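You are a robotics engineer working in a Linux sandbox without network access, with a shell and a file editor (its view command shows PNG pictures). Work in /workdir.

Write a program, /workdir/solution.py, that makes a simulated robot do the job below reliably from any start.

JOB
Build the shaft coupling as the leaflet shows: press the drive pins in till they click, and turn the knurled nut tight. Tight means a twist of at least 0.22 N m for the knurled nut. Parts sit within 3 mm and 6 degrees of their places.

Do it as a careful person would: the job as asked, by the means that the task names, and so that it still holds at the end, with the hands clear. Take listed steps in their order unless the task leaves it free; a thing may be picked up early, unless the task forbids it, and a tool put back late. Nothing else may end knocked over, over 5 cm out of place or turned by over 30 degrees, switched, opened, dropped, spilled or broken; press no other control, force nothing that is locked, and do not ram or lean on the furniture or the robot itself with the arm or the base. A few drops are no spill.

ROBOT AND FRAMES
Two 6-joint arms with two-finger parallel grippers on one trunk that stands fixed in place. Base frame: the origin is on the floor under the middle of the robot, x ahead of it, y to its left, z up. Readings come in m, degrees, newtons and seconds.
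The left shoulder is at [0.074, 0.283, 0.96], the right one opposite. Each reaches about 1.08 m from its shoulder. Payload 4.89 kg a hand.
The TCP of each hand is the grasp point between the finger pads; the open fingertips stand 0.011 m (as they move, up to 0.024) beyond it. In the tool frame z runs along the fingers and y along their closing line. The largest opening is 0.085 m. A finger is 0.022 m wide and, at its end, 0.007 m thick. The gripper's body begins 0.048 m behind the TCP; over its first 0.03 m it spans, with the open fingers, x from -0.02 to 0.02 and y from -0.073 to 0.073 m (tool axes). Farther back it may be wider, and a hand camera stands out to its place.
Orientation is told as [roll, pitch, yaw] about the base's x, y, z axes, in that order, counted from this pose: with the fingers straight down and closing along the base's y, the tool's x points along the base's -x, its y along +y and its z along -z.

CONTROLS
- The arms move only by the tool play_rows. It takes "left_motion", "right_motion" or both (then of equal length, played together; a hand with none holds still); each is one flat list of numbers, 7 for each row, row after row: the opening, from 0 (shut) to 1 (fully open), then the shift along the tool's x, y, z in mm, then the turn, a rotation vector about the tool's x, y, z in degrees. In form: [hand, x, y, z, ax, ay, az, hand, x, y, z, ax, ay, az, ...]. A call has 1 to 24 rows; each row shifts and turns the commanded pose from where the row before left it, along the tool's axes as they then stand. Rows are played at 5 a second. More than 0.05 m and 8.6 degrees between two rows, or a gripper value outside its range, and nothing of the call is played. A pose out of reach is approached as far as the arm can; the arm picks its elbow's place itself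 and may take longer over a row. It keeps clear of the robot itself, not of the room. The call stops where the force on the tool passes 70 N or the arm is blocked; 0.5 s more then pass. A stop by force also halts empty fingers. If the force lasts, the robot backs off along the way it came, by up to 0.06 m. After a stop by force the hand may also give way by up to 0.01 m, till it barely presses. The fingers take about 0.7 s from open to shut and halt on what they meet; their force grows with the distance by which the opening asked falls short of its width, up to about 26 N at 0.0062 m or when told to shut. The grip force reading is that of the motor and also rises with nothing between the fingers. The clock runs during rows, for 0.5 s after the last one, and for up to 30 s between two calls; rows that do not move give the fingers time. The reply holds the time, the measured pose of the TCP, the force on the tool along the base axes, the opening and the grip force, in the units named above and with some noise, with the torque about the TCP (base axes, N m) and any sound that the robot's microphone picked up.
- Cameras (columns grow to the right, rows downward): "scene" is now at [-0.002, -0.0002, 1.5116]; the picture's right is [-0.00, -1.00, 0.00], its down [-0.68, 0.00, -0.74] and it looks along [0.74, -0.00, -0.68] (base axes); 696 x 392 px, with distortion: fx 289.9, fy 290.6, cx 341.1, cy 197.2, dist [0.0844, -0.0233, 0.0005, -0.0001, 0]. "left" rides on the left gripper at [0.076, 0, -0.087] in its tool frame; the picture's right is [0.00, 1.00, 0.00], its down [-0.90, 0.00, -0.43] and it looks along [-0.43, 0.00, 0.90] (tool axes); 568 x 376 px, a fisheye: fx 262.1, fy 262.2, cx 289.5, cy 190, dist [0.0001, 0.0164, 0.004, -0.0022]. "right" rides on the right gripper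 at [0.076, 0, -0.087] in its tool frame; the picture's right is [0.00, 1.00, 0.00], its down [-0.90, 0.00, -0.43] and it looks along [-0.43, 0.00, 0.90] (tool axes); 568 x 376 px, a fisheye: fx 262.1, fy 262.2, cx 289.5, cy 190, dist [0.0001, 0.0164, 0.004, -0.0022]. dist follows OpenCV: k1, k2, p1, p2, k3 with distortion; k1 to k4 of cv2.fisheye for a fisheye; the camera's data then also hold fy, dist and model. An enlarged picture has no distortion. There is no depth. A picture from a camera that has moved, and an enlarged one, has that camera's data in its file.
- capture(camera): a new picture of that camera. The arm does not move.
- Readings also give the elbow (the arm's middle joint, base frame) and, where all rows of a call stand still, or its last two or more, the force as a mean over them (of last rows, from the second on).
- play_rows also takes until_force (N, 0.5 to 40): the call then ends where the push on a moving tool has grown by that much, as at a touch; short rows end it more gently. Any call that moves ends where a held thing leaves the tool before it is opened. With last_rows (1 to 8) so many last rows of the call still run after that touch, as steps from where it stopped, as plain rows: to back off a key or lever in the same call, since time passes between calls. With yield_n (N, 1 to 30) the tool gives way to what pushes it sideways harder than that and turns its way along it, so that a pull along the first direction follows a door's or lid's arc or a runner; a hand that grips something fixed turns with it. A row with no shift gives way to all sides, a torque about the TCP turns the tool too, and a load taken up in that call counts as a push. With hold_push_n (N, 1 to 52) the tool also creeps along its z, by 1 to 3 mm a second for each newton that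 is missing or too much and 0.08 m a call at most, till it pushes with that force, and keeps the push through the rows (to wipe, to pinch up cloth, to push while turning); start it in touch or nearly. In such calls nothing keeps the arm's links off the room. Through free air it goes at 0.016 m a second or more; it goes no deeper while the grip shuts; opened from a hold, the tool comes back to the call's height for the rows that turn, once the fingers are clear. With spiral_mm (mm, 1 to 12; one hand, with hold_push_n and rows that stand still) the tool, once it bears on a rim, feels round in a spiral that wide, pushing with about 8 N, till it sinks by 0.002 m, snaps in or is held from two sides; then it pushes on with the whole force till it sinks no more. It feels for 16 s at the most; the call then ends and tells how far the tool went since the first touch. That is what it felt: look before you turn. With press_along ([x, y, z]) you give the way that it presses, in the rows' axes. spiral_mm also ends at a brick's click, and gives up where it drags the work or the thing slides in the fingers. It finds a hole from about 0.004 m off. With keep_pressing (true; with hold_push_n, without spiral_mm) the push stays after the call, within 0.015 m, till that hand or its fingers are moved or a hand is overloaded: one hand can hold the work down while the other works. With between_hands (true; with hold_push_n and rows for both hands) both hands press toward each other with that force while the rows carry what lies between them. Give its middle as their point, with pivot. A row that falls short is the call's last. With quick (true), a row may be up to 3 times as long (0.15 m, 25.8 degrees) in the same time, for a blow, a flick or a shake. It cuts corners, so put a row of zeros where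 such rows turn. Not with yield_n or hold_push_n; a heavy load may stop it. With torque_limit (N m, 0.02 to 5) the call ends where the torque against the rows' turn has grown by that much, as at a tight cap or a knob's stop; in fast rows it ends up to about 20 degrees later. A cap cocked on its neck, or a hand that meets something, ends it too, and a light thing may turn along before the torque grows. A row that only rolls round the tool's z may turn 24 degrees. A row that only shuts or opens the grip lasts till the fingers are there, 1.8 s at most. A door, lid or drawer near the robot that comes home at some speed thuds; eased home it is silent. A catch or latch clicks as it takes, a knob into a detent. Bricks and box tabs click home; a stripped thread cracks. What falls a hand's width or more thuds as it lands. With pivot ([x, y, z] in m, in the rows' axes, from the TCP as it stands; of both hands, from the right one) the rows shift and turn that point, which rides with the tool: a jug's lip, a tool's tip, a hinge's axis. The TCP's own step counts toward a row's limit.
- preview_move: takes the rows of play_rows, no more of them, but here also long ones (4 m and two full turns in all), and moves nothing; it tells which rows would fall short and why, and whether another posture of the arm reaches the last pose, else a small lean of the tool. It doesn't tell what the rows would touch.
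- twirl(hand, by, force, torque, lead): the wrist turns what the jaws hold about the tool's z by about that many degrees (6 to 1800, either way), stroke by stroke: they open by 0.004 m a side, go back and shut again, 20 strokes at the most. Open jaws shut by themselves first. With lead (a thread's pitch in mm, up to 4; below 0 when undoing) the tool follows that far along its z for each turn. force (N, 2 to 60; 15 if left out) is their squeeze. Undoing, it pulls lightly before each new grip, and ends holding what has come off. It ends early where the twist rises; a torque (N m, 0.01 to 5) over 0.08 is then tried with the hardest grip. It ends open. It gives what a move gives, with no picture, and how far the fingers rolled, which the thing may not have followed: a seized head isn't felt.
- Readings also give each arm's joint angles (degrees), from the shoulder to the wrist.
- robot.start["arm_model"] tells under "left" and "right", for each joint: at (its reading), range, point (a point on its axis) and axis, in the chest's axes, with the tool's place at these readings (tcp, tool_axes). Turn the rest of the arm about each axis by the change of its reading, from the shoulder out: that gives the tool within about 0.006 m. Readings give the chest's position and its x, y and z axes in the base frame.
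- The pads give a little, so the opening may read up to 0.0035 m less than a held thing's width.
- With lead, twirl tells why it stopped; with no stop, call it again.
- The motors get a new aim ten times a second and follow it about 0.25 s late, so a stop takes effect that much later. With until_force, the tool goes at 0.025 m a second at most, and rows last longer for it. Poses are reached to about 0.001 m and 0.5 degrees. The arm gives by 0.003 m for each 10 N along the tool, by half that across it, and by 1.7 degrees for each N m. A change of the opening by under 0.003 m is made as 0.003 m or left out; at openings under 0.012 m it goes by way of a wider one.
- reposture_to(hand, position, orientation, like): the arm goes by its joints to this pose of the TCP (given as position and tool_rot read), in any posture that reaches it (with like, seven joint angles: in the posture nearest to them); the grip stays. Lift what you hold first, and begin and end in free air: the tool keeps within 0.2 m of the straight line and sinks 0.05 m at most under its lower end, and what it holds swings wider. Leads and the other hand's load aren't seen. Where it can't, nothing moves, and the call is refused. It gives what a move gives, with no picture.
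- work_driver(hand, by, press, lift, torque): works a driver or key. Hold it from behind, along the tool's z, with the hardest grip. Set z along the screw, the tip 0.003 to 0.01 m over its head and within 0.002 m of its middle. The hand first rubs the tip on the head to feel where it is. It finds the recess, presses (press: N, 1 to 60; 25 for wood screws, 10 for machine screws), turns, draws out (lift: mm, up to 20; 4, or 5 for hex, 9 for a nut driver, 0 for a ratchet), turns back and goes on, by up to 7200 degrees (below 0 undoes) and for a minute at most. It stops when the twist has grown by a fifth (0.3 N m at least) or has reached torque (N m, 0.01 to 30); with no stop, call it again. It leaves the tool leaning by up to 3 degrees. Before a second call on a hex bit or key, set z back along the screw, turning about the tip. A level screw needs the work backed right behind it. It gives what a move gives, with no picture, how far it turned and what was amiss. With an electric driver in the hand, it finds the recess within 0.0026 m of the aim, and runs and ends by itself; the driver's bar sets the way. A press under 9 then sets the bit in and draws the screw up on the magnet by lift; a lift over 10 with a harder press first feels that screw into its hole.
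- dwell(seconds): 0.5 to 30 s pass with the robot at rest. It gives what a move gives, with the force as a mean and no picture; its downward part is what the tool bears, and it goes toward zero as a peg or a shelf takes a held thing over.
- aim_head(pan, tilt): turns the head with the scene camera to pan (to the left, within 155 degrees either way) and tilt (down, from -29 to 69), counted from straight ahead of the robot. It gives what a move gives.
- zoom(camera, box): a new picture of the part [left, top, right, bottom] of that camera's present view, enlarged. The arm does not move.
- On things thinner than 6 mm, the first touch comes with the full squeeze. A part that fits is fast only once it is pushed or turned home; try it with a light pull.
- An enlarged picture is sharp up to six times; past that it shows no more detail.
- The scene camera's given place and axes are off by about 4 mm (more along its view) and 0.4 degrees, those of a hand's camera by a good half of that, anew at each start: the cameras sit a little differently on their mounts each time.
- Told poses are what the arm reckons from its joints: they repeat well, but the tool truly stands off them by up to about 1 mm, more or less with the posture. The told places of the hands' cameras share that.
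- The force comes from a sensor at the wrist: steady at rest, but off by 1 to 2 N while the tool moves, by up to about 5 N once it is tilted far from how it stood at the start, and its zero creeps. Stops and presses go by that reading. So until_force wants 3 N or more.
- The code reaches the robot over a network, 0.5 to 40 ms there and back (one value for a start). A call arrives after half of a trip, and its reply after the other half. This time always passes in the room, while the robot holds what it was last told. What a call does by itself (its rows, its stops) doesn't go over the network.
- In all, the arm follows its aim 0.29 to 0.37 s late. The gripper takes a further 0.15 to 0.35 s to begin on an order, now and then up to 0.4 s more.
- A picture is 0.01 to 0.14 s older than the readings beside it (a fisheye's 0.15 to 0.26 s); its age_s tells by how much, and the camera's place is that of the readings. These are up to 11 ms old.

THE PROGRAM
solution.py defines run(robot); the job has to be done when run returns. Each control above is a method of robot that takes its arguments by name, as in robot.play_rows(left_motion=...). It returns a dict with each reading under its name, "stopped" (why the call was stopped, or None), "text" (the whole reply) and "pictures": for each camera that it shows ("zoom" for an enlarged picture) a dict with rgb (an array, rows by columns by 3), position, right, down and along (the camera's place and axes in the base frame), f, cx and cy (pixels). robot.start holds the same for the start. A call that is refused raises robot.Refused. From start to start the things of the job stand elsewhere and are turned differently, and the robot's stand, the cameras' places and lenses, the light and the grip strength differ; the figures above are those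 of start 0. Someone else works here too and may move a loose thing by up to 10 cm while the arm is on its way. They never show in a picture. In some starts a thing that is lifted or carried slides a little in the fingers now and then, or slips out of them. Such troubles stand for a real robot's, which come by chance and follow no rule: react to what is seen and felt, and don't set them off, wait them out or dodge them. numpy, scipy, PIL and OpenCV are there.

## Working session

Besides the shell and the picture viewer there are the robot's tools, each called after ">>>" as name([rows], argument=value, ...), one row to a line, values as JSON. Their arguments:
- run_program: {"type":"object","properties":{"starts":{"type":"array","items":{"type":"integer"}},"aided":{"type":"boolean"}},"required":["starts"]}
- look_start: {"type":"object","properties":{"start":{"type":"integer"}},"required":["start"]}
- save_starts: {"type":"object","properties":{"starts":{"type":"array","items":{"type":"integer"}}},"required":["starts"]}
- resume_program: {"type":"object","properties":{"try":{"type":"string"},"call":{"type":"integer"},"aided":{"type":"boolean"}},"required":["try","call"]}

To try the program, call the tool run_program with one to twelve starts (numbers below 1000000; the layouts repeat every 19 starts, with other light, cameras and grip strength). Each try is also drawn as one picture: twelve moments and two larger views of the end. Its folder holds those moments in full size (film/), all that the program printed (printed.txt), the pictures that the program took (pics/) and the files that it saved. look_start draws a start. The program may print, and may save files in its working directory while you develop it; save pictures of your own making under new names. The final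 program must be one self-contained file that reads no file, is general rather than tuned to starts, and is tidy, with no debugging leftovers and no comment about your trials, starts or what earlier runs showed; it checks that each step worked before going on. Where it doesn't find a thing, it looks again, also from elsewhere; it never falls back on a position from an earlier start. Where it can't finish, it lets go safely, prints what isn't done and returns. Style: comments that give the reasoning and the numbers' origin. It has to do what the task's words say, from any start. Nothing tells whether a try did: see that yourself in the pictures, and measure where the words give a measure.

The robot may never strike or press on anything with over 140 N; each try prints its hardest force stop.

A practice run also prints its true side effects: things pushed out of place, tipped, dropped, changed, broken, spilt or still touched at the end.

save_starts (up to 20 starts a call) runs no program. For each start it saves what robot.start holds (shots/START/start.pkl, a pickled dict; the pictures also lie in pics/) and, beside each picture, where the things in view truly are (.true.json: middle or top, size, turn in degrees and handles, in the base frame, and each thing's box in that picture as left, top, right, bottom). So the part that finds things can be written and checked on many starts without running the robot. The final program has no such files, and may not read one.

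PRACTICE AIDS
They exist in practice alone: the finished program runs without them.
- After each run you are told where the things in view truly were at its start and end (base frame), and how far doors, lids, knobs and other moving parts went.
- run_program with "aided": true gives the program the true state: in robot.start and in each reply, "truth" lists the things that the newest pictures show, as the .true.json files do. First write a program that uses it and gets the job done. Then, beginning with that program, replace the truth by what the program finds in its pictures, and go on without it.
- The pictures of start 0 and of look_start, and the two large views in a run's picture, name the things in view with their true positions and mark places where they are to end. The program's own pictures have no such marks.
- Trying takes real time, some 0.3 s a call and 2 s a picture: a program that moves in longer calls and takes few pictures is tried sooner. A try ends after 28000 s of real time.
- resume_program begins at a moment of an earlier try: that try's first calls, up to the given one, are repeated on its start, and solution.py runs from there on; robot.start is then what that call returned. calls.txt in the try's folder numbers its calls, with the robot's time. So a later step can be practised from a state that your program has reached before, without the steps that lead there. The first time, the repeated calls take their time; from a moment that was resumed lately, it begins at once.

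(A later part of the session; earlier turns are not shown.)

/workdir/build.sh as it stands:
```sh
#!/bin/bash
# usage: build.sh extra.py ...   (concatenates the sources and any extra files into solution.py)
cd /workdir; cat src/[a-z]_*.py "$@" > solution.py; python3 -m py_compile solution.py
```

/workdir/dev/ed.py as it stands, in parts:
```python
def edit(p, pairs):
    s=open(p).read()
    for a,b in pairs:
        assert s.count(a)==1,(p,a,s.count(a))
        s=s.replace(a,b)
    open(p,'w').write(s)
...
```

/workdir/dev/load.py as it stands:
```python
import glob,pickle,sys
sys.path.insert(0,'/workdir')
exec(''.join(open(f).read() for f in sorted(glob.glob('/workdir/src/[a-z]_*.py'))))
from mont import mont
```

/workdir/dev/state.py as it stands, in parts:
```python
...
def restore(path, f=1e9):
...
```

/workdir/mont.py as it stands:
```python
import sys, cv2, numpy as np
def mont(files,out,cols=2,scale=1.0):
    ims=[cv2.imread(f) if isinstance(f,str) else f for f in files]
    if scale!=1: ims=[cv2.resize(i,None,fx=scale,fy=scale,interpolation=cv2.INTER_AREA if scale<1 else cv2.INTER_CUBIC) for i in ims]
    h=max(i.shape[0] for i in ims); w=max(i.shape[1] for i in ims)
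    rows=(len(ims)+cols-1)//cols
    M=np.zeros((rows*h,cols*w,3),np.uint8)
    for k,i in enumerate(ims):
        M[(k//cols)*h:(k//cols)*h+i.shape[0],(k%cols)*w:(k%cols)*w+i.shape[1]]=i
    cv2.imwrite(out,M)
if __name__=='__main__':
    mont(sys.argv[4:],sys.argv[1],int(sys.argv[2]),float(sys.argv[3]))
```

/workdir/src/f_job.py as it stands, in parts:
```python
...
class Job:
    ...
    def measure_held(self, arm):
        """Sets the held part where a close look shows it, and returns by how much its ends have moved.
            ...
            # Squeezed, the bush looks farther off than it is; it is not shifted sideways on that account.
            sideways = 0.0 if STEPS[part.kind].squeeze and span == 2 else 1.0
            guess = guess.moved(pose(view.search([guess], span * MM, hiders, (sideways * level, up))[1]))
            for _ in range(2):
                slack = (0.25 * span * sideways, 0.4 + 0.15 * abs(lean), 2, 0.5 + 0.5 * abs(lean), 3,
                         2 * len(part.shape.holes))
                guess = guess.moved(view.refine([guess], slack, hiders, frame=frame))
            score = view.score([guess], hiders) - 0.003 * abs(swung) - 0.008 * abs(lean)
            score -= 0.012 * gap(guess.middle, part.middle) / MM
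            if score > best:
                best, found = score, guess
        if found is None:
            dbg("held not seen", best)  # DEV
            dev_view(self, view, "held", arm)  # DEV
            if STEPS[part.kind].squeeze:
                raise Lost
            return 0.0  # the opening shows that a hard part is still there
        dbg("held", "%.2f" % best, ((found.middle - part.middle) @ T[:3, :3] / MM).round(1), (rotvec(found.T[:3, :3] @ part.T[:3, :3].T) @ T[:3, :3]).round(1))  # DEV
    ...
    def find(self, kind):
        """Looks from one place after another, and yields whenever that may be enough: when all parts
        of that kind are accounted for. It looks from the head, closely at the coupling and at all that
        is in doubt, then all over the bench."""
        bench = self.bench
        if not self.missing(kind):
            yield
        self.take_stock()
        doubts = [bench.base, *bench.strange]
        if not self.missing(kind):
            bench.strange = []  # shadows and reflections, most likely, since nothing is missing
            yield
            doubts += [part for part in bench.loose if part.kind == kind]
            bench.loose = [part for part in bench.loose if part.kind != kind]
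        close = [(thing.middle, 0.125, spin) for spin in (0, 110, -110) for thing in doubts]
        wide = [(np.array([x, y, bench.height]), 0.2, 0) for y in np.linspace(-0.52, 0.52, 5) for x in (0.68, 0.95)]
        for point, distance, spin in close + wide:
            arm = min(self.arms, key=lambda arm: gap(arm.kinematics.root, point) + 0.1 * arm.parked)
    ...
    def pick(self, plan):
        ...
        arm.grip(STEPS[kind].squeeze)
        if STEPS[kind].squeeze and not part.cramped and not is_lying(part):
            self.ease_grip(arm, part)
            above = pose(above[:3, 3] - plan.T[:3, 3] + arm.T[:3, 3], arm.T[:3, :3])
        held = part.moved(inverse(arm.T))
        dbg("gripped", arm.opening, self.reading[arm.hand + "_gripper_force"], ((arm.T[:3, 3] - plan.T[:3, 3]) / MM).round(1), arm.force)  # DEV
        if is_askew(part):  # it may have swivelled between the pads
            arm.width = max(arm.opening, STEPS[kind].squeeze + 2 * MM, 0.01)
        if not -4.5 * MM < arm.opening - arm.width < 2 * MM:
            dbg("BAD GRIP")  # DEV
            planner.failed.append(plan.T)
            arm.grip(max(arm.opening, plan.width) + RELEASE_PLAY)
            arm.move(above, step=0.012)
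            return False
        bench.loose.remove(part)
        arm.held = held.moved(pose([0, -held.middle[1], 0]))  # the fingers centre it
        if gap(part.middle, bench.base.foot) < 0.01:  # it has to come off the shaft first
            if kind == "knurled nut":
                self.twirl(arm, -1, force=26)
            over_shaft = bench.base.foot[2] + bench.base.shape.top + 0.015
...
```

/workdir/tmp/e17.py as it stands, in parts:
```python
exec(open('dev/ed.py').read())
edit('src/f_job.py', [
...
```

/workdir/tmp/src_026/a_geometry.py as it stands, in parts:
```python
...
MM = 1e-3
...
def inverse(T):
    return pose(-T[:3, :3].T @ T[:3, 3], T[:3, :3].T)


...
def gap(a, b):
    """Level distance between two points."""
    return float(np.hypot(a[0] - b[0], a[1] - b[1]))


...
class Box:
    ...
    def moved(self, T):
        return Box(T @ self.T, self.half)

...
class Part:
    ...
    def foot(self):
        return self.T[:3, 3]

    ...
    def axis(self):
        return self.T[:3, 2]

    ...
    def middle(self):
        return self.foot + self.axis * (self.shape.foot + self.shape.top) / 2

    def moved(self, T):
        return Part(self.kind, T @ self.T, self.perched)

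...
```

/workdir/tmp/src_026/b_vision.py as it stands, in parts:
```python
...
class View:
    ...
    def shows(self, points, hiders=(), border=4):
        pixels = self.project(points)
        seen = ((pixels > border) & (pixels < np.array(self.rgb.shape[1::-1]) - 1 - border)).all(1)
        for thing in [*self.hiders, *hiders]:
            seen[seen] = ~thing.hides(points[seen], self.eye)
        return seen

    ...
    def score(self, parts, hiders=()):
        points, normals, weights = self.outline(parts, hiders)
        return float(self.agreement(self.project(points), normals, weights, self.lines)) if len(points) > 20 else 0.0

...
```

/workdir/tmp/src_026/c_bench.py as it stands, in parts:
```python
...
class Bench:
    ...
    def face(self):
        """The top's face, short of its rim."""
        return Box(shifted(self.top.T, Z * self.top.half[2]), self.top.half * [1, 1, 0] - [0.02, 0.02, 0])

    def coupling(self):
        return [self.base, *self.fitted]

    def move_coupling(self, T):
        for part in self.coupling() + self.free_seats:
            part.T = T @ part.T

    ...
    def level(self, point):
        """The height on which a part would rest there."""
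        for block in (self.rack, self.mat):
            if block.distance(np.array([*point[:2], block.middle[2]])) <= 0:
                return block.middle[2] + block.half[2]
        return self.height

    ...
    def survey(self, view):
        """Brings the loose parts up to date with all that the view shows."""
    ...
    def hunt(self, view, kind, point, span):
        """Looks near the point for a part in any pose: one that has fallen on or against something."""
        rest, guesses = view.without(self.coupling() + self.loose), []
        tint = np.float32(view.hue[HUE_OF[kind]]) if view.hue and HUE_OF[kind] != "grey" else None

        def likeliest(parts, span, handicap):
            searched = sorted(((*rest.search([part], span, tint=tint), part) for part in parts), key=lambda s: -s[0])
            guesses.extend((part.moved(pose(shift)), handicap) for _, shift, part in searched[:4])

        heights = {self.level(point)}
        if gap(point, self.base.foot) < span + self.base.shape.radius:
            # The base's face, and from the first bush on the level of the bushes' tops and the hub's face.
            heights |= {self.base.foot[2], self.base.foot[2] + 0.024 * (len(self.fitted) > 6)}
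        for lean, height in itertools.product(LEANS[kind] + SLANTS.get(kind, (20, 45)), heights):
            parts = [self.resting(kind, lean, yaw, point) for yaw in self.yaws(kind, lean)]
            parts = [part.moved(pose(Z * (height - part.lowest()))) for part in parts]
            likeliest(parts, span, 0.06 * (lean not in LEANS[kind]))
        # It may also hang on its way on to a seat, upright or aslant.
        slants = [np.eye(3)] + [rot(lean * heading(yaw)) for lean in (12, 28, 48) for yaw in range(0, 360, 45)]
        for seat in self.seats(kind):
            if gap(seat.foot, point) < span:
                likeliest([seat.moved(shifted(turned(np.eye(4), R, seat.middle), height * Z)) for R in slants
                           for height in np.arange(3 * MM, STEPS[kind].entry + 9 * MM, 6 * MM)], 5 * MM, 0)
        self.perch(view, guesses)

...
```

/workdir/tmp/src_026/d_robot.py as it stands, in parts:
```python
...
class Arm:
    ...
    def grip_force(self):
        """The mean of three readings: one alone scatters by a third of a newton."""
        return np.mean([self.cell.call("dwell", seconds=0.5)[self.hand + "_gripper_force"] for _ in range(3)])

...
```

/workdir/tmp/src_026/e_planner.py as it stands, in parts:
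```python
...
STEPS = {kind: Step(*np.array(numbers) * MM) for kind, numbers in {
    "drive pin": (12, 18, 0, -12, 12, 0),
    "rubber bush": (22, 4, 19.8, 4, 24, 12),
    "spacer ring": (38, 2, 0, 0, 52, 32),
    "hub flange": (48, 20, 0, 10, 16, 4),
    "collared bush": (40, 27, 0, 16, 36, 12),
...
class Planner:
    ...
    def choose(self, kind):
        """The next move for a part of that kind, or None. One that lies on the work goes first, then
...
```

```bash
cd /workdir && grep -n "spacer" runs/026_start417/log.txt | head -3; sed -n '/== spacer/,$p' runs/026_start417/log.txt | cut -c1-230; ls runs/026_start417/v0[23]*.jpg | tail -30; python3 dev/summary.py 026 | cut -c1-250
```

```text
140:[288 526s] == spacer ring right tilt 0 cost 5.9 [ 0.825 -0.465  0.745] 
147:[302 554s] == spacer ring right tilt 0 cost 5.9 [ 0.816 -0.459  0.745] 
184:<run_path>.Unfinished: no spacer ring is to be seen where a hand can take it
[288 526s] == spacer ring right tilt 0 cost 5.9 [ 0.825 -0.465  0.745] 
[291 535s] sight known 0.94 [ 0.824 -0.466  0.745] [0. 0. 1.]
[291 535s] seen [-1.1 -1.4  0.1] 
[295 542s] gripped 0.0367 21.6 [ 0.1 -0.8  0.3] [0.  0.  0.4]
[297 546s]    * play_rows stopped in row 4 (right hand): the held thing left the tool; the commanded pose is now the measured one [] []
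[297 546s] LOST at [ 0.826 -0.385  0.826]
[302 554s] around [0, 0, 1, 1, 1, 1, 1] [] strange []
[302 554s] == spacer ring right tilt 0 cost 5.9 [ 0.816 -0.459  0.745] 
[304 558s] sight known 0.94 [ 0.816 -0.459  0.745] [0. 0. 1.]
[304 558s] seen [-0.   0.3 -0. ] 
[308 566s] gripped 0.0377 22.0 [ 0.1 -0.4  0.1] [0.5 0.4 1.6]
[310 569s]    * play_rows stopped in row 7 (right hand): the held thing left the tool; the commanded pose is now the measured one [] []
[310 569s] LOST at [ 0.821 -0.308  0.837]
[315 577s] around [0, 0, 0, 1, 1, 1, 1] [] strange []
[324 583s] stock 0.81 0.81 [ 0.0007 -0.0008  0.    ] [0.  0.  0.2]
[324 583s] scene [0, 0, 0, 1, 1, 1, 1] [] strange []
[327 598s] coupling 0.86 [ 0.21 -0.35 -0.14] [0.   0.   0.03]
[327 598s] inspect 0.12 [-0.6  0.  43.9]
[327 598s] find [0, 0, 0, 1, 1, 1, 1] [] strange []
[329 615s] coupling 0.87 [-0.63  0.43  0.08] [ 0.    0.   -0.05]
[329 615s] inspect 0.13 [-0.   0.  43.2]
[329 615s] find [0, 0, 0, 1, 1, 1, 1] [] strange []
[332 634s] coupling 0.89 [ 0.31 -0.96  0.  ] [0.   0.   0.03]
[332 634s] inspect 0.16 [-0.1 -0.  42.3]
[332 634s] find [0, 0, 0, 1, 1, 1, 1] [] strange [array([ 0.9 , -0.14,  0.75])]
[334 652s] find [0, 0, 0, 1, 1, 1, 1] [] strange [array([ 0.9 , -0.14,  0.75])]
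[336 655s] find [0, 0, 0, 1, 1, 1, 1] [] strange [array([ 0.9 , -0.14,  0.75]), array([ 1.13, -0.27,  0.75])]
[338 659s] find [0, 0, 0, 1, 1, 1, 1] [] strange [array([ 0.9 , -0.14,  0.75]), array([ 1.13, -0.27,  0.75])]
[340 662s] find [0, 0, 0, 1, 1, 1, 1] [] strange []
[342 666s] find [0, 0, 0, 1, 1, 1, 1] [] strange []
[344 670s] find [0, 0, 0, 1, 1, 1, 1] [] strange [array([ 0.9 , -0.13,  0.75])]
[348 682s] find [0, 0, 0, 1, 1, 1, 1] [] strange [array([ 0.9 , -0.13,  0.75])]
[350 686s] find [0, 0, 0, 1, 1, 1, 1] [] strange [array([ 0.9 , -0.13,  0.75]), array([1.12, 0.15, 0.75])]
[352 690s] find [0, 0, 0, 1, 1, 1, 1] [] strange [array([ 0.9 , -0.13,  0.75]), array([1.12, 0.15, 0.75])]
[354 693s] find [0, 0, 0, 1, 1, 1, 1] [] strange [array([ 0.9 , -0.13,  0.75]), array([1.12, 0.15, 0.75])]
[354 693s] Traceback (most recent call last):
  File "solution.py", line 2067, in run
    task()
    ~~~~^^
  File "solution.py", line 1466, in run
    self.advance(kind)
    ~~~~~~~~~~~~^^^^^^
  File "solution.py", line 1759, in advance
    raise Unfinished(f"no {kind} is to be seen where a hand can take it")
<run_path>.Unfinished: no spacer ring is to be seen where a hand can take it

runs/026_start417/v0219_sight.jpg
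runs/026_start417/v0229_held.jpg
runs/026_start417/v0230_over.jpg
runs/026_start417/v0236_inspect.jpg
runs/026_start417/v0241_sight.jpg
runs/026_start417/v0250_held.jpg
runs/026_start417/v0251_over.jpg
runs/026_start417/v0259_inspect.jpg
runs/026_start417/v0261_sight.jpg
runs/026_start417/v0281_held.jpg
runs/026_start417/v0282_over.jpg
runs/026_start417/v0288_inspect.jpg
runs/026_start417/v0291_sight.jpg
runs/026_start417/v0302_around.jpg
runs/026_start417/v0304_sight.jpg
runs/026_start417/v0315_around.jpg
runs/026_start417/v0324_scene.jpg
runs/026_start417/v0327_find.jpg
runs/026_start417/v0329_find.jpg
runs/026_start417/v0332_find.jpg
runs/026_start417/v0334_find.jpg
runs/026_start417/v0336_find.jpg
runs/026_start417/v0338_find.jpg
runs/026_start417/v0340_find.jpg
runs/026_start417/v0342_find.jpg
runs/026_start417/v0344_find.jpg
runs/026_start417/v0348_find.jpg
runs/026_start417/v0350_find.jpg
runs/026_start417/v0352_find.jpg
runs/026_start417/v0354_find.jpg
##### 026_start400 layout 1 [433 870s A rubber bush is not where it was seen; looking round. | A rubber bush is not home; pushing it down. | The coupling is built, and its nut has been turned to 0.33 N m.
   [77 152s] == drive pin left tilt 0 cost 0.3 [0.695 0.255 0.7
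     [86 169s] held 0.53 [-1.9 0.7 3.4] [0. 1.5 0. ]
     [88 171s] held 0.54 [ 2.4 -0.1 -3.8] [-0.1 -1.5 0. ]
     [90 173s] held 0.56 [-2. 0.3 3.6] [ 0.1 1.5 -0. ]
     [92 174s] held 0.57 [ 2.1 -0.3 -3.5] [-0.2 -1.5 0. ]
   [104 190s] == drive pin left tilt 0 cost 0.4 [0.883 0.133 0.
     [113 205s] held 0.56 [-2.1 0.6 2.7] [0.1 1.6 0. ]
     [115 207s] held 0.59 [ 2.2 -0.2 -3.3] [-0.1 -1.5 0. ]
   [195 324s] == rubber bush left tilt 0 cost 0.7 [0.725 0.396 
     [197 329s] not there
   [198 329s] == rubber bush left tilt 0 cost 0.7 [0.653 0.414 
     [234 379s] inspect 0.57 [-0.3 -0.1 7.6]
     [234 379s] TAMP
##### 026_start402 layout 3 [424 941s A rubber bush is not where it was seen; looking round. | The coupling is built, and its nut has been turned to 0.33 N m.
     [39 79s] scene [6, 6, 1, 1, 1, 1, 1] [('drive pin',  ([0.778, 0.093, 0.747]),  ([ 0.22, 0.97, -0.09])), ('drive pin',  ([0.911, 0.019, 0.747]),  ([ 0.
     [39 79s] == drive pin left tilt 110 cost 12.8 [0.911 0.019 0.747] SPOT [ 0.659 -0.193 0.749]
     [44 99s] sight known 0.33 [0.914 0.02 0.747] [ 0.99 -0.05 -0.09]
     [44 99s] sight resting 0.33 [0.914 0.02 0.747] [ 0.99 -0.05 -0.09]
     [44 99s] sight any 0.25 [0.914 0.02 0.747] [ 0.99 -0.05 -0.09]
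     [58 131s] == drive pin right tilt 60 cost 7.3 [ 0.64 -0.2 0.747] 
     [62 145s] sight known 0.34 [ 0.638 -0.2 0.747] [ 0.53 -0.85 -0.09]
     [62 145s] sight resting 0.34 [ 0.638 -0.2 0.747] [ 0.49 -0.87 -0.09]
     [62 145s] sight any 0.25 [ 0.638 -0.2 0.747] [ 0.49 -0.87 -0.08]
     [77 176s] == drive pin left tilt -60 cost 7.3 [0.778 0.093 0.747] 
   [256 492s] == rubber bush left tilt 0 cost 2.0 [0.879 0.081 
     [261 509s] not there
##### 026_start403 layout 4 [394 836s The coupling is built, and its nut has been turned to 0.33 N m.
   [315 534s] == hub flange right tilt 0 cost 2.0 [ 0.865 -0.27
     [334 578s] pressed 10 True -13.2 [ 0.1 0.9 -1. ] 
##### 026_start405 layout 6 [429 924s A rubber bush has left the fingers; looking for it. | The coupling is built, and its nut has been turned to 0.33 N m.
     [39 77s] == drive pin right tilt -40 cost 5.5 [ 1.029 -0.027 0.76 ] 
   [168 302s] == rubber bush left tilt 0 cost 0.9 [0.86  0.458 
     [180 326s] held not seen 0.25
     [180 326s] LOST at [0.843 0.028 0.834]
     [195 342s] stock 0.48 0.48 [-0.0026 0.0008 0. ] [ 0. 0. -0.6]
     [389 676s] == knurled nut right tilt 10 cost 2.3 [ 0.947 -0.34 0.748] SPOT [0.745 0.22 0.74 ]
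   [405 707s] == knurled nut left tilt 0 cost 2.5 [0.745 0.22  
     [429 924s] * play_rows [] ['nd (1 is at the shoulder); short by 0.013 m and 0.0 degrees)']
##### 026_start407 layout 8 [437 914s A rubber bush is not home; pushing it down. | A knurled nut has left the fingers; looking for it. | The coupling is built, and its nut has been turned to 0.33 N m.
   [235 398s] == rubber bush left tilt 0 cost 0.8 [0.665 0.318 
     [267 446s] inspect 0.68 [ 0.3 -0.1 11.5]
     [267 446s] TAMP
   [312 516s] == spacer ring left tilt 0 cost 6.0 [0.639 0.    
     [327 550s] pressed 10 True -47.4 [-0.1 -0.4 1. ] 
     [386 656s] == knurled nut right tilt 20 cost 2.8 [0.916 0.03 0.747] SPOT [ 0.655 -0.065 0.739]
     [394 670s] * play_rows stopped in row 6 (right hand): the held thing left the tool;  [] []
     [394 670s] LOST at [0.915 0.03 0.817]
     [399 678s] == knurled nut right tilt 20 cost 2.8 [0.918 0.033 0.747] SPOT [0.7 0.28 0.739]
##### 026_start408 layout 9 [388 821s The coupling is built, and its nut has been turned to 0.33 N m.
##### 026_start409 layout 10 [423 934s A rubber bush is not home; pushing it down. | The coupling is built, and its nut has been turned to 0.33 N m.
     [39 78s] scene [6, 6, 1, 1, 1, 1, 1] [('drive pin',  ([0.827, 0.306, 0.747]),  ([-0.03, 1. , -0.09]))] strange []
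     [39 78s] == drive pin left tilt -50 cost 6.3 [0.827 0.306 0.747] 
   [182 349s] == rubber bush left tilt 0 cost 0.8 [0.792 0.38  
     [207 388s] * play_rows stopped in row 8 (left hand): the held thing left the tool;  [] []
     [208 388s] held 0.81 [ 1.9 -0. -3.6] [ 0.3 -13.7 -0. ]
     [212 393s] inspect 0.66 [ 0.4 -0. 11.3]
     [212 393s] TAMP
     [219 404s] inspect 0.77 [ 0.3 0.1 10.3]
     [229 411s] stock 0.47 0.47 [0.0004 0.0007 0. ] [0. 0. 0.4]
     [232 428s] inspect 0.87 [-0.4 0. 16.1]
     [232 428s] find [0, 5, 1, 1, 1, 1, 1] [('rubber bush',  ([ 0.78 , -0.005, 0.791]),  ([0.06, 0.09, 0.99]))] strange [ ([0.8 , 0.02, 0.75])]
##### 026_start411 layout 12 [486 1024s A drive pin has left the fingers; looking for it. | A drive pin has left the fingers; looking for it. | The coupling is built, and its nut has been turned to 0.33 N m.
     [39 82s] scene [6, 6, 1, 1, 1, 1, 1] [('drive pin',  ([0.696, 0.094, 0.748]),  ([-1. , -0.04, -0.09]))] strange []
     [39 82s] == drive pin right tilt -50 cost 5.8 [0.696 0.094 0.748] 
     [47 100s] * play_rows stopped in row 4 (right hand): the held thing left the tool;  [] []
     [47 100s] LOST at [0.69 0.087 0.848]
     [52 109s] around [6, 6, 1, 1, 1, 1, 1] [('drive pin',  ([0.701, 0.121, 0.748]),  ([ 0.96, -0.25, -0.09]))] strange []
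     [52 109s] == drive pin left tilt 70 cost 8.5 [0.701 0.121 0.748] SPOT [0.735 0.307 0.75 ]
     [62 133s] PUT ASIDE
     [68 149s] == drive pin left tilt 60 cost 6.5 [0.707 0.31 0.748] 
   [123 240s] == drive pin left tilt 0 cost 0.4 [0.724 0.408 0.
     [132 259s] held 0.70 [-0.2 0.3 6. ] [-0.5 -0.2 0. ]
   [144 274s] == drive pin left tilt 0 cost 0.4 [0.791 0.335 0.
     [152 288s] * play_rows stopped in row 5 (left hand): the held thing left the tool;  [] []
     [152 288s] LOST at [0.809 0.24 0.826]
     [157 296s] around [2, 6, 1, 1, 1, 1, 1] [('drive pin',  ([0.81 , 0.328, 0.748]),  ([-0.28, -0.96, -0.09]))] strange []
     [157 296s] == drive pin left tilt -60 cost 6.7 [0.81 0.328 0.748] 
     [159 299s] no plan after sight
     [176 326s] == drive pin left tilt 0 cost 4.2 [0.808 0.33 0.748] SPOT [0.78 0.322 0.75 ]
     [185 345s] held 0.26 [-7.4 -2.4 15.1] [ 8.3 -0. 0. ]
     [188 348s] held 0.39 [ 0. -0. 0.6] [-0. -0.7 -0. ]
     [194 358s] == drive pin left tilt -60 cost 6.4 [0.76 0.325 0.748] SPOT [0.73 0.325 0.741]
   [227 420s] == rubber bush left tilt 10 cost 1.9 [0.958 0.206
     [238 443s] held 0.87 [ 2.4 0.7 12.8] [-0.9 4.9 0.1]
     [445 784s] == knurled nut right tilt 30 cost 4.1 [ 1.058 -0.231 0.749] SPOT [ 0.7 -0.065 0.741]
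##### 026_start412 layout 13 [448 958s A rubber bush has left the fingers; looking for it. | The coupling is built, and its nut has been turned to 0.33 N m.
   [232 419s] == rubber bush left tilt 0 cost 1.0 [0.608 0.252 
     [243 440s] held not seen 0.25
     [243 440s] LOST at [ 0.778 -0.008 0.834]
     [258 458s] stock 0.63 0.63 [-0.0028 0.0015 0. ] [ 0. 0. -0.3]
   [342 601s] == spacer ring right tilt 0 cost 6.0 [ 0.634 -0.0
     [360 636s] inspect 0.50 [-0.1 0.1 2. ]
     [370 643s] stock 0.79 0.79 [-0. -0.0001 0. ] [ 0. 0. -0.5]
     [373 659s] find [0, 0, 0, 1, 1, 1, 1] [] strange []
##### 026_start414 layout 15 [369 835s The coupling is built, and its nut has been turned to 0.33 N m.
     [39 78s] scene [6, 6, 1, 1, 1, 1, 1] [('drive pin',  ([ 0.809, -0.14 , 0.747]),  ([ 0.16, -0.98, -0.09]))] strange []
   [39 78s] == drive pin right tilt 30 cost 4.2 [ 0.809 -0.14  
     [42 91s] sight known 0.38 [ 0.807 -0.138 0.747] [-0.22 -0.97 -0.09]
     [42 91s] sight resting 0.38 [ 0.807 -0.138 0.747] [-0.22 -0.97 -0.09]
     [42 91s] sight any 0.30 [ 0.807 -0.138 0.747] [-0.22 -0.97 -0.09]
     [42 91s] no plan after sight
     [42 91s] == drive pin right tilt -50 cost 5.6 [ 0.807 -0.138 0.747] 
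     [153 296s] == rubber bush left tilt -40 cost 5.8 [1.08 0.212 0.751] 
   [201 377s] == rubber bush left tilt 10 cost 2.5 [0.951 0.115
     [215 401s] * play_rows stopped in row 8 (left hand): the held thing left the tool;  [] []
     [216 401s] held 0.78 [-0.3 -0. -1.7] [ 0.1 -3.9 -0. ]
##### 026_start416 layout 17 [439 938s The coupling is built, and its nut has been turned to 0.33 N m.
     [39 76s] == drive pin left tilt -40 cost 5.8 [1.079 0.241 0.76 ] 
   [350 606s] == collared bush right tilt 0 cost 1.9 [ 0.701 -0
     [368 635s] inspect 0.90 [ 0.1 -0.2 5.3]
     [378 643s] stock 0.67 0.67 [ 0.0003 -0.0001 0. ] [ 0. 0. -0.]
     [381 662s] inspect 0.92 [ 0.3 -0.2 4.6]
     [381 662s] find [0, 0, 0, 0, 1, 1, 1] [('collared bush',  ([ 0.829, -0.051, 0.804]),  ([0.01, 0.01, 1. ]))] strange [ ([ 0.9 , -0.14, 0.75])]
##### 026_start417 layout 18  A spacer ring has left the fingers; looking for it. | A spacer ring has left the fingers; looking for it. | Stopped: Unfinished('no spacer ring is to be seen where a hand can take it') | Not done: 1 x spacer ring, 1 x hu
     [39 78s] scene [6, 6, 1, 1, 1, 1, 1] [('drive pin',  ([0.851, 0.087, 0.747]),  ([-0.32, 0.94, -0.09]))] strange []
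     [39 78s] == drive pin left tilt -50 cost 7.1 [0.851 0.087 0.747] 
     [44 95s] no plan after sight
     [44 95s] == drive pin left tilt -60 cost 6.5 [0.851 0.086 0.747] 
     [53 113s] held 0.51 [2. 0.2 3.3] [0.1 6.1 0.1]
   [63 128s] == drive pin left tilt 30 cost 3.2 [ 0.95  -0.021 
     [73 149s] held 0.64 [4.4 0.3 7.4] [ 0.9 2. -0.5]
   [117 220s] == drive pin right tilt 10 cost 1.8 [0.712 0.229 
     [129 252s] held 0.66 [ 1. -0.9 2.4] [-0.4 -0.4 0.1]
   [288 526s] == spacer ring right tilt 0 cost 5.9 [ 0.825 -0.4
     [297 546s] * play_rows stopped in row 4 (right hand): the held thing left the tool;  [] []
     [297 546s] LOST at [ 0.826 -0.385 0.826]
   [302 554s] == spacer ring right tilt 0 cost 5.9 [ 0.816 -0.4
     [310 569s] * play_rows stopped in row 7 (right hand): the held thing left the tool;  [] []
     [310 569s] LOST at [ 0.821 -0.308 0.837]
     [324 583s] stock 0.81 0.81 [ 0.0007 -0.0008 0. ] [0. 0. 0.2]
     [327 598s] find [0, 0, 0, 1, 1, 1, 1] [] strange []
     [329 615s] find [0, 0, 0, 1, 1, 1, 1] [] strange []
     [332 634s] find [0, 0, 0, 1, 1, 1, 1] [] strange [ ([ 0.9 , -0.14, 0.75])]
     [334 652s] find [0, 0, 0, 1, 1, 1, 1] [] strange [ ([ 0.9 , -0.14, 0.75])]
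     [336 655s] find [0, 0, 0, 1, 1, 1, 1] [] strange [ ([ 0.9 , -0.14, 0.75]),  ([ 1.13, -0.27, 0.75])]
     [338 659s] find [0, 0, 0, 1, 1, 1, 1] [] strange [ ([ 0.9 , -0.14, 0.75]),  ([ 1.13, -0.27, 0.75])]
     [340 662s] find [0, 0, 0, 1, 1, 1, 1] [] strange []
     [342 666s] find [0, 0, 0, 1, 1, 1, 1] [] strange []
     [344 670s] find [0, 0, 0, 1, 1, 1, 1] [] strange [ ([ 0.9 , -0.13, 0.75])]
     [348 682s] find [0, 0, 0, 1, 1, 1, 1] [] strange [ ([ 0.9 , -0.13, 0.75])]
     [350 686s] find [0, 0, 0, 1, 1, 1, 1] [] strange [ ([ 0.9 , -0.13, 0.75]),  ([1.12, 0.15, 0.75])]
     [352 690s] find [0, 0, 0, 1, 1, 1, 1] [] strange [ ([ 0.9 , -0.13, 0.75]),  ([1.12, 0.15, 0.75])]
     [354 693s] find [0, 0, 0, 1, 1, 1, 1] [] strange [ ([ 0.9 , -0.13, 0.75]),  ([1.12, 0.15, 0.75])]
     [354 693s] Traceback (most recent call last):
```

```bash
cd /workdir/runs/026_start417 && python3 /workdir/mont.py /workdir/tmp/m.png 3 0.7 v0315_around.jpg v0324_scene.jpg v0334_find.jpg v0336_find.jpg v0338_find.jpg v0340_find.jpg && python3 -c "
import cv2;print(cv2.imread('/workdir/tmp/m.png').shape)"
```

```text
(1738, 4653, 3)
```

View /workdir/runs/026_start417/v0315_around.jpg

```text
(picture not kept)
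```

```bash
cd /workdir/runs && sed -n '/^\[168 /,/^\[20[0-9] /p' 026_start405/log.txt | cut -c1-200; echo; sed -n '/^\[232 /,/^\[26[0-9] /p' 026_start412/log.txt | cut -c1-200; echo; sed -n '/^\[77 /,/^\[104 /p' 026_start400/log.txt | cut -c1-200; cd 026_start400; python3 /workdir/mont.py /workdir/tmp/m.png 4 1.0 v0086_held.jpg v0088_held.jpg v0090_held.jpg v0094_held.jpg;  python3 -c "
import cv2;print(cv2.imread('/workdir/tmp/m.png').shape)"; cat /workdir/dev/state.py
```

```text
[168 302s] coupling 0.63 [-0.06  0.33  0.28] [0.   0.   0.06]
[168 302s] inspect 0.96 [-0.4 -0.3 -0. ]
[168 302s] == rubber bush left tilt 0 cost 0.9 [0.86  0.458 0.751] 
[170 308s] sight known 0.89 [0.859 0.455 0.751] [0. 0. 1.]
[170 308s] seen [-1.1 -3.1  0.7] 
[176 318s] force 0.0
[176 318s] gripped 0.0195 0.0 [ 0.4 -0.  -0.2] [-0.6  0.9  0.4]
[180 326s] held not seen 0.25
[180 326s] LOST at [0.843 0.028 0.834]
[185 335s] around [0, 4, 1, 1, 1, 1, 1] [] strange []
[195 342s] stock 0.48 0.48 [-0.0026  0.0008  0.    ] [ 0.   0.  -0.6]
[195 342s] scene [0, 5, 1, 1, 1, 1, 1] [] strange []
[195 342s] == rubber bush left tilt 0 cost 1.5 [0.883 0.543 0.751] 
[197 357s] sight known 0.88 [0.882 0.539 0.751] [0. 0. 1.]
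[197 357s] seen [-1.6 -3.7  0.4] 
[204 367s] force 2.1

[232 419s] coupling 0.81 [-0.04  0.12  0.04] [ 0.    0.   -0.05]
[232 419s] inspect 0.95 [-0.2 -0.   0.2]
[232 419s] == rubber bush left tilt 0 cost 1.0 [0.608 0.252 0.75 ] 
[234 425s] sight known 0.89 [0.608 0.251 0.751] [0. 0. 1.]
[234 425s] seen [ 0.  -1.1  0.6] 
[240 434s] force 0.0
[240 434s] gripped 0.0199 0.0 [-0.3 -0.2 -0.2] [0.2 0.1 0.5]
[243 440s] held not seen 0.25
[243 440s] LOST at [ 0.778 -0.008  0.834]
[248 450s] around [0, 2, 1, 1, 1, 1, 1] [] strange []
[258 458s] stock 0.63 0.63 [-0.0028  0.0015  0.    ] [ 0.   0.  -0.3]
[258 458s] scene [0, 3, 1, 1, 1, 1, 1] [] strange []
[258 458s] == rubber bush right tilt 0 cost 1.6 [0.605 0.172 0.75 ] 
[261 479s] sight known 0.86 [0.603 0.172 0.751] [0. 0. 1.]

[77 152s] coupling 0.72 [ 0.19 -0.15  0.  ] [0.   0.   0.02]
[77 152s] inspect 0.75 [-0.  0. -0.]
[77 152s] == drive pin left tilt 0 cost 0.3 [0.695 0.255 0.759] 
[79 156s] sight known 0.74 [0.698 0.254 0.759] [0. 0. 1.]
[79 156s] seen [ 2.9 -0.8  0.2] 
[83 164s] gripped 0.0121 35.5 [ 0.5  0.2 -0.7] [ 0.1 -0.3  0.7]
[86 169s] held 0.53 [-1.9  0.7  3.4] [0.  1.5 0. ]
[88 171s] held 0.54 [ 2.4 -0.1 -3.8] [-0.1 -1.5  0. ]
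[90 173s] held 0.56 [-2.   0.3  3.6] [ 0.1  1.5 -0. ]
[92 174s] held 0.57 [ 2.1 -0.3 -3.5] [-0.2 -1.5  0. ]
[94 176s] held 0.57 [ 0.2 -0.1 -0.2] [-0.1 -0.   0. ]
[95 176s] coupling 0.79 [0.28 0.01 0.04] [ 0.    0.   -0.07]
[99 182s] lowered True left 8.8 short 0.0 miss [-0. -0.] [-0.2  0.4  0.3] 
[100 184s] pressed 22 False -9.2 [-5.7  2.5 21. ] heard: snap
[104 190s] coupling 0.73 [ 0.02  0.2  -0.13] [0.   0.   0.03]
(320, 1280, 3)
exec(open('/workdir/dev/load.py').read()); exec(open('/workdir/dev/debug.py').read())
class R: pass
def restore(path, f=1e9):
    S=pickle.load(open(path,'rb'))
    r=R(); r.start=dict(pickle.load(open('/workdir/shots/0/start.pkl','rb'))); r.start.update(S['reading'])
    job=Job(r); b=job.bench=Bench.__new__(Bench)
    b.height=S['height']; b.base=Part('base',S['base']); b.strange=[]; b.not_there=[]; b.mat_colour=S.get('mat_colour',np.array([.15,.13,-.8]))
    b.fitted=[Part(*p) for p in S['fitted']]; b.loose=[Part(*p) for p in S['loose']]; b.free_seats=[Part(*p) for p in S['seats']]
    for k,(T,h) in S['boxes'].items(): setattr(b,k,Box(T,h))
    for a,m,p in zip(job.arms,S['mounts'],S['parked']): a.mount=m; a.parked=p
    job.scene_shift=S['shift']; job.planner=Planner(b,job.arms)
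    T=S['told']
    v=View(shrunk(dict(rgb=cv2.imdecode(S['png'],1),f=S['f'],cx=S['centre'][0],cy=S['centre'][1],position=T[:3,3],right=T[:3,0],down=T[:3,1],along=T[:3,2]),f),inverse(T)@S['T'],[Box(*h) for h in S['hiders']])
    job.S=S
    for p,k in zip(b.loose,S.get('perched',[])): p.perched=k
    job.held=[Part(*p) for p in S['held']]
    return job,v
def setT(job,arm,T,opening=None):
    job.reading[arm.hand+'_position']=T[:3,3]; job.reading[arm.hand+'_tool_rot']=Rotation.from_matrix(T[:3,:3]@FINGERS_DOWN.T).as_euler('xyz',degrees=True)
    job.reading[arm.hand+'_joint angles']=arm.kinematics.solve(T,0)[0]
    if opening is not None: job.reading[arm.hand+'_gripper_width']=opening
```

View /workdir/tmp/m.png

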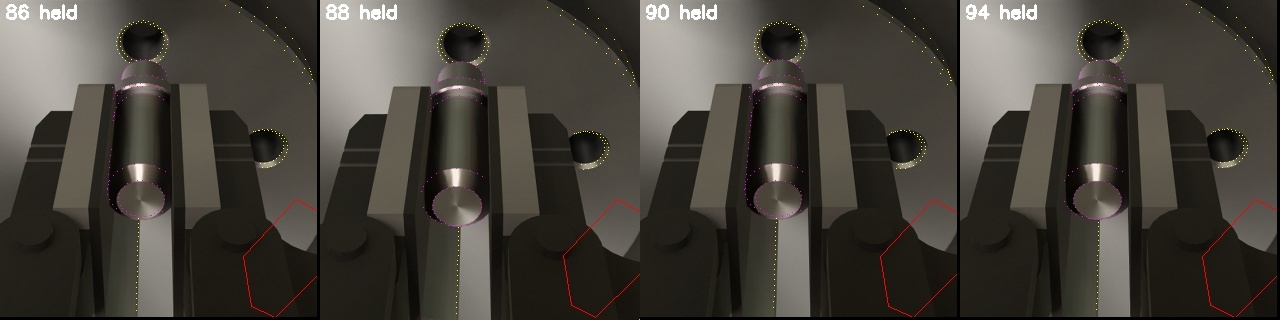

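```bash
cd /workdir && grep -h "\] force " runs/02[3-6]_start*/log.txt | awk '{print $4}' | sort -n | uniq -c | tr '\n' ';'; echo; cat > tmp/t4.py <<'EOF'
exec(open('dev/state.py').read())
def dev_view(*a): pass
def dbg(*a): print(*a)
src=open('src/f_job.py').read()
for n in ('0086','0088'):
    job,v=restore(f'runs/026_start400/s{n}_held.pkl')
    arm=job.arms[0]; arm.look=lambda pts: v
    arm.held=job.held[0].moved(inverse(arm.T))
    print(n, 'score at stored', v.score([job.held[0]], job.bench.coupling()), arm.held.middle.round(4))
    for k in range(4): job.measure_held(arm); print('   ', arm.held.middle.round(4))
EOF
python3 tmp/t4.py; grep -h "held 0" runs/02[4-6]_start*/log.txt | awk '{gsub(/[\[\]]/," "); if ($7+0<-2.5) print}' | head -30
```

```text
      3 0.0;      1 0.1;      5 0.6;      4 0.7;      5 0.8;      7 0.9;      6 1.0;     17 1.1;     29 1.2;     29 1.3;     23 1.4;     16 1.5;     16 1.6;     17 1.7;     16 1.8;     15 1.9;     17 2.0;     15 2.1;     14 2.2;     16 2.3;     14 2.4;     21 2.5;     16 2.6;      6 2.7;     14 2.8;      8 2.9;      9 3.0;      7 3.1;      3 3.2;      5 3.3;      2 3.4;      2 3.5;      3 3.6;      1 3.7;      1 4.0;      1 4.6;      1 4.7;      1 5.0;      2 5.5;      1 6.8;      1 8.8;      1 11.1;
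0086 score at stored 0.5499142446335713 [-0.0018  0.0007  0.0251]
held 0.60 [ 0.5  0.1 -0.8] [ 0.2 -0.4 -0. ]
    [-0.0013  0.0008  0.0244]
held 0.60 [ 0.4  0.  -0.7] [ 0.1 -0.3 -0. ]
    [-0.0009  0.0008  0.0237]
held 0.60 [-0.3 -0.   0.5] [0.  0.2 0. ]
    [-0.0012  0.0008  0.0242]
held 0.59 [ 0.4  0.  -0.7] [ 0.1 -0.3 -0. ]
    [-0.0008  0.0008  0.0235]
0088 score at stored 0.5724392750466514 [0.0006 0.0005 0.0213]
held 0.58 [ 0.1  0.  -0.2] [-0.  -0.1  0. ]
    [0.0007 0.0006 0.0211]
held 0.58 [ 0.  0. -0.] [-0. -0.  0.]
    [0.0007 0.0006 0.0211]
held 0.58 [-0.  0.  0.] [ 0.  0. -0.]
    [0.0007 0.0006 0.0211]
held 0.58 [-0. -0.  0.] [ 0.  0. -0.]
    [0.0007 0.0006 0.0211]
 52 112s  held 0.81   2.5 -0.2 -3.2   0.1 1.1 0.1 
 88 171s  held 0.54   2.4 -0.1 -3.8   -0.1 -1.5  0.  
 92 174s  held 0.57   2.1 -0.3 -3.5   -0.2 -1.5  0.  
 115 207s  held 0.59   2.2 -0.2 -3.3   -0.1 -1.5  0.  
 208 388s  held 0.81   1.9 -0.  -3.6     0.3 -13.7  -0.  
```

```bash
cd /workdir && ls dev; cat dev/x_drop.py | head -60; ls dev/x_*
```

```text
collect.py
debug.py
ed.py
load.py
nut.py
probe.py
resume.py
show_survey.py
state.py
summary.py
t_edge.py
t_flip.py
t_held.py
t_held1.py
t_hunt.py
t_hunt2.py
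t_kin.py
t_label.py
t_locate.py
t_perch.py
t_plan.py
t_reg.py
t_stuck.py
t_survey.py
x_drop.py
x_grip.py

_put = Job.put
def put(self, arm, places):
    if 'rng' not in _dev: _dev['rng'] = np.random.default_rng(int(abs(self.robot.start['pictures']['scene']['position'][2]) * 1e7) + 1); _dev['drops'] = {}
    rng, kind = _dev['rng'], arm.held.kind
    if places[0] in self.bench.free_seats and _dev['drops'].get(kind, 0) < (2 if NEEDED[kind] > 1 else 1) and rng.random() < (0.2 if NEEDED[kind] > 1 else 0.4):
        _, place, T, short = self.planner.best_place(arm, arm.held, arm.width, places)
        poses = place and self.planner.route(arm, shifted(T, self.planner.approach(place) * Z))
        if poses and len(poses) > 2:
            _dev['drops'][kind] = _dev['drops'].get(kind, 0) + 1
            k = max(1, len(poses) - rng.integers(0, 3)) if rng.random() < 0.5 else rng.integers(1, len(poses))
            self.carry(arm, lambda: arm.move(*poses[:k], rest=0))
            dbg('INJECT', kind, (arm.held.moved(arm.T).middle - self.bench.base.foot).round(3))
            arm.asked = arm.width + 0.008
            arm.move(*poses[k:k + 2], rest=3)
            raise Lost
    return _put(self, arm, places)
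Job.put = put

_advance = Job.advance
def advance(self, kind):
    if kind == 'knurled nut' and 'flip' not in _dev:
        _dev['flip'] = _dev['rng'].random() < 0.3
        for p in self.bench.loose:
            if _dev['flip'] and p.kind == kind:
                dbg('INJECT FLIP'); p.T = self.bench.resting(kind, 180, 0, p.middle).T; _dev['drops'][kind] = 1
    return _advance(self, kind)
Job.advance = advance
dev/x_drop.py
dev/x_grip.py
```

```bash
cd /workdir && cat resume.sh dev/resume.py; cat > tmp/e18.py <<'EOF'
exec(open('dev/ed.py').read())
edit('src/c_bench.py', [
("""        heights = {self.level(point)}
        if gap(point, self.base.foot) < span + self.base.shape.radius:
            # The base's face, and from the first bush on the level of the bushes' tops and the hub's face.
            heights |= {self.base.foot[2], self.base.foot[2] + 0.024 * (len(self.fitted) > 6)}
""", """        heights = {self.level(point)}
        for flange in self.flanges(but=kind):
            if gap(point, flange.foot) < span + flange.shape.radius:
                heights.add(flange.foot[2] + flange.shape.holes[-1, 0])
                # From the first bush on, there is also the level of the bushes' tops and the fitted hub's face.
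                if flange is self.base and len(self.fitted) > 6:
                    heights.add(flange.foot[2] + 0.024)
"""),
("""    def move_coupling(self, T):
""", """    def flanges(self, but):
        \"\"\"The base and the loose hub: their faces are wide enough for a fallen part to stay on.\"\"\"
        return [part for part in (self.base, *self.loose) if len(part.shape.holes) and part.kind != but]

    def move_coupling(self, T):
"""),
])
edit('src/f_job.py', [
("""        doubts = [bench.base, *bench.strange]
""", """        doubts = bench.flanges(but=kind) + bench.strange
"""),
("""closely at the coupling and at all that
        is in doubt, then""", """closely at the flanges and at all that
        is in doubt, then"""),
("""            score -= 0.012 * gap(guess.middle, part.middle) / MM
""", """            # Along the line of sight poses look much alike, so a move has to earn its credit.
            score -= 0.012 * gap(guess.middle, part.middle) / MM + 0.02 * (abs(guess.middle - part.middle)[2] > 2.5 * MM)
""".replace("            score -= 0.012 * gap(guess.middle, part.middle) / MM + 0.02 * (abs(guess.middle - part.middle)[2] > 2.5 * MM)\n",
"            moved = (guess.middle - part.middle) / MM\n            score -= 0.012 * np.hypot(*moved[:2]) + 0.02 * (abs(moved[2]) > 2.5)\n")),
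("""        if not -4.5 * MM < arm.opening - arm.width < 2 * MM:
""", """        # The opening does not tell whether the soft bush is there; the force does, with 0.6 N or more.
        empty = STEPS[kind].squeeze and arm.grip_force() < 0.3
        if empty or not -4.5 * MM < arm.opening - arm.width < 2 * MM:
"""),
("""            dbg("BAD GRIP")  # DEV
""", """            dbg("BAD GRIP")  # DEV
            print(f"The fingers have not got hold of the {kind}; trying anew.")
"""),
])
EOF
python3 tmp/e18.py; cat > tmp/t5.py <<'EOF'
exec(open('dev/state.py').read())
DEBUG=True
import time
for n in ('0315_around','0334_find','0336_find','0338_find','0340_find'):
    job,v=restore(f'runs/026_start417/s{n}.pkl'); b=job.bench
    hub=[p for p in b.loose if p.kind=='hub flange'][0]
    if not v.shows(hub.middle[None])[0]: print(n,'hub not in view'); continue
    DEBUG=False; b.survey(v); DEBUG=True
    hub=[p for p in b.loose if p.kind=='hub flange'][0]
    t=time.time(); b.hunt(v,'spacer ring',hub.middle,0.075); print(n,'%.0fs'%(time.time()-t),[(p.kind,p.middle.round(4),p.axis.round(2),p.perched) for p in b.loose if p.kind in('spacer ring','hub flange')])
    p=job.planner.choose('spacer ring'); print(p and (p.cost,p.arm.hand,p.tilt,p.places[0].foot))
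EOF
python3 tmp/t5.py
```

```text
#!/bin/bash
# usage: resume.sh FOLDER CALL  (CALL = number of an sNNNN dump with empty hands)
cd /workdir; ./build.sh dev/debug.py dev/resume.py; echo "RESUME = ('$1', $2)" >> solution.py


def run(robot):
    import glob
    folder, call = RESUME
    S = pickle.load(open(glob.glob('/workdir/runs/%s/s%04d_*.pkl' % (folder, call))[0], 'rb'))
    first = pickle.load(open('/workdir/runs/%s/start.pkl' % folder, 'rb'))
    now = dict(robot.start); robot.start = first
    pickle.dump(first, open('start.pkl', 'wb'))
    job = Job(robot); job.reading.update(now); _dev['calls'] = call
    b = job.bench = Bench.__new__(Bench)
    b.height = S['height']; b.base = Part('base', S['base']); b.strange = []; b.not_there = []; b.mat_colour = S.get('mat_colour', np.array([.15, .13, -.8]))
    b.fitted = [Part(*p) for p in S['fitted']]; b.loose = [Part(*p) for p in S['loose']]; b.free_seats = [Part(*p) for p in S['seats']]
    b.free_seats = [s for s in b.free_seats if not any(p.kind == s.kind and gap(p.foot, s.foot) < .01 for p in b.fitted)]
    for k, (T, h) in S['boxes'].items(): setattr(b, k, Box(T, h))
    for a, m, p in zip(job.arms, S['mounts'], S['parked']): a.mount = m; a.parked = p; a.asked = FULL_OPENING
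    job.scene_shift = S['shift']; job.planner = Planner(b, job.arms)
    job.set_up = lambda: None
    job.run()
   hunt spacer ring 0.72 [ 0.82  -0.367  0.757] [ 0. -0.  1.]
0315_around 8s [('hub flange', array([ 0.8558, -0.3411,  0.7576]), array([0., 0., 1.]), False), ('spacer ring', array([ 0.8195, -0.3668,  0.7573]), array([ 0., -0.,  1.]), True)]
(np.float64(5.756903630689854), 'right', 0, array([ 0.8312315 , -0.05029566,  0.76089003]))
   hunt spacer ring 0.58 [ 0.817 -0.37   0.762] [-0.01  0.02  1.  ]
0334_find 4s [('hub flange', array([ 0.857 , -0.3403,  0.7576]), array([0., 0., 1.]), False), ('spacer ring', array([ 0.8168, -0.3698,  0.7616]), array([-0.01,  0.02,  1.  ]), True)]
(np.float64(5.418947604324465), 'right', 0, array([ 0.83112132, -0.05117776,  0.76083497]))
0336_find hub not in view
0338_find hub not in view
   hunt spacer ring 0.84 [ 0.82  -0.367  0.756] [ 0.03 -0.02  1.  ]
0340_find 8s [('hub flange', array([ 0.8562, -0.3406,  0.7576]), array([0., 0., 1.]), False), ('spacer ring', array([ 0.8198, -0.3669,  0.7555]), array([ 0.03, -0.02,  1.  ]), True)]
(np.float64(6.188368395070595), 'right', 0, array([ 0.83112132, -0.05117776,  0.76083497]))
```

```bash
cd /workdir && sed -i 's/job.set_up = lambda: None/job.set_up = lambda *a: None/' dev/resume.py && ./resume.sh 026_start417 315 && sed -n 312,318p runs/026_start417/calls.txt | cut -c1-150
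```

```text
312 572.4 s play_rows
313 573.8 s play_rows
314 577.3 s dwell
315 577.4 s zoom
316 582.7 s play_rows
317 582.7 s capture
318 582.7 s zoom
```

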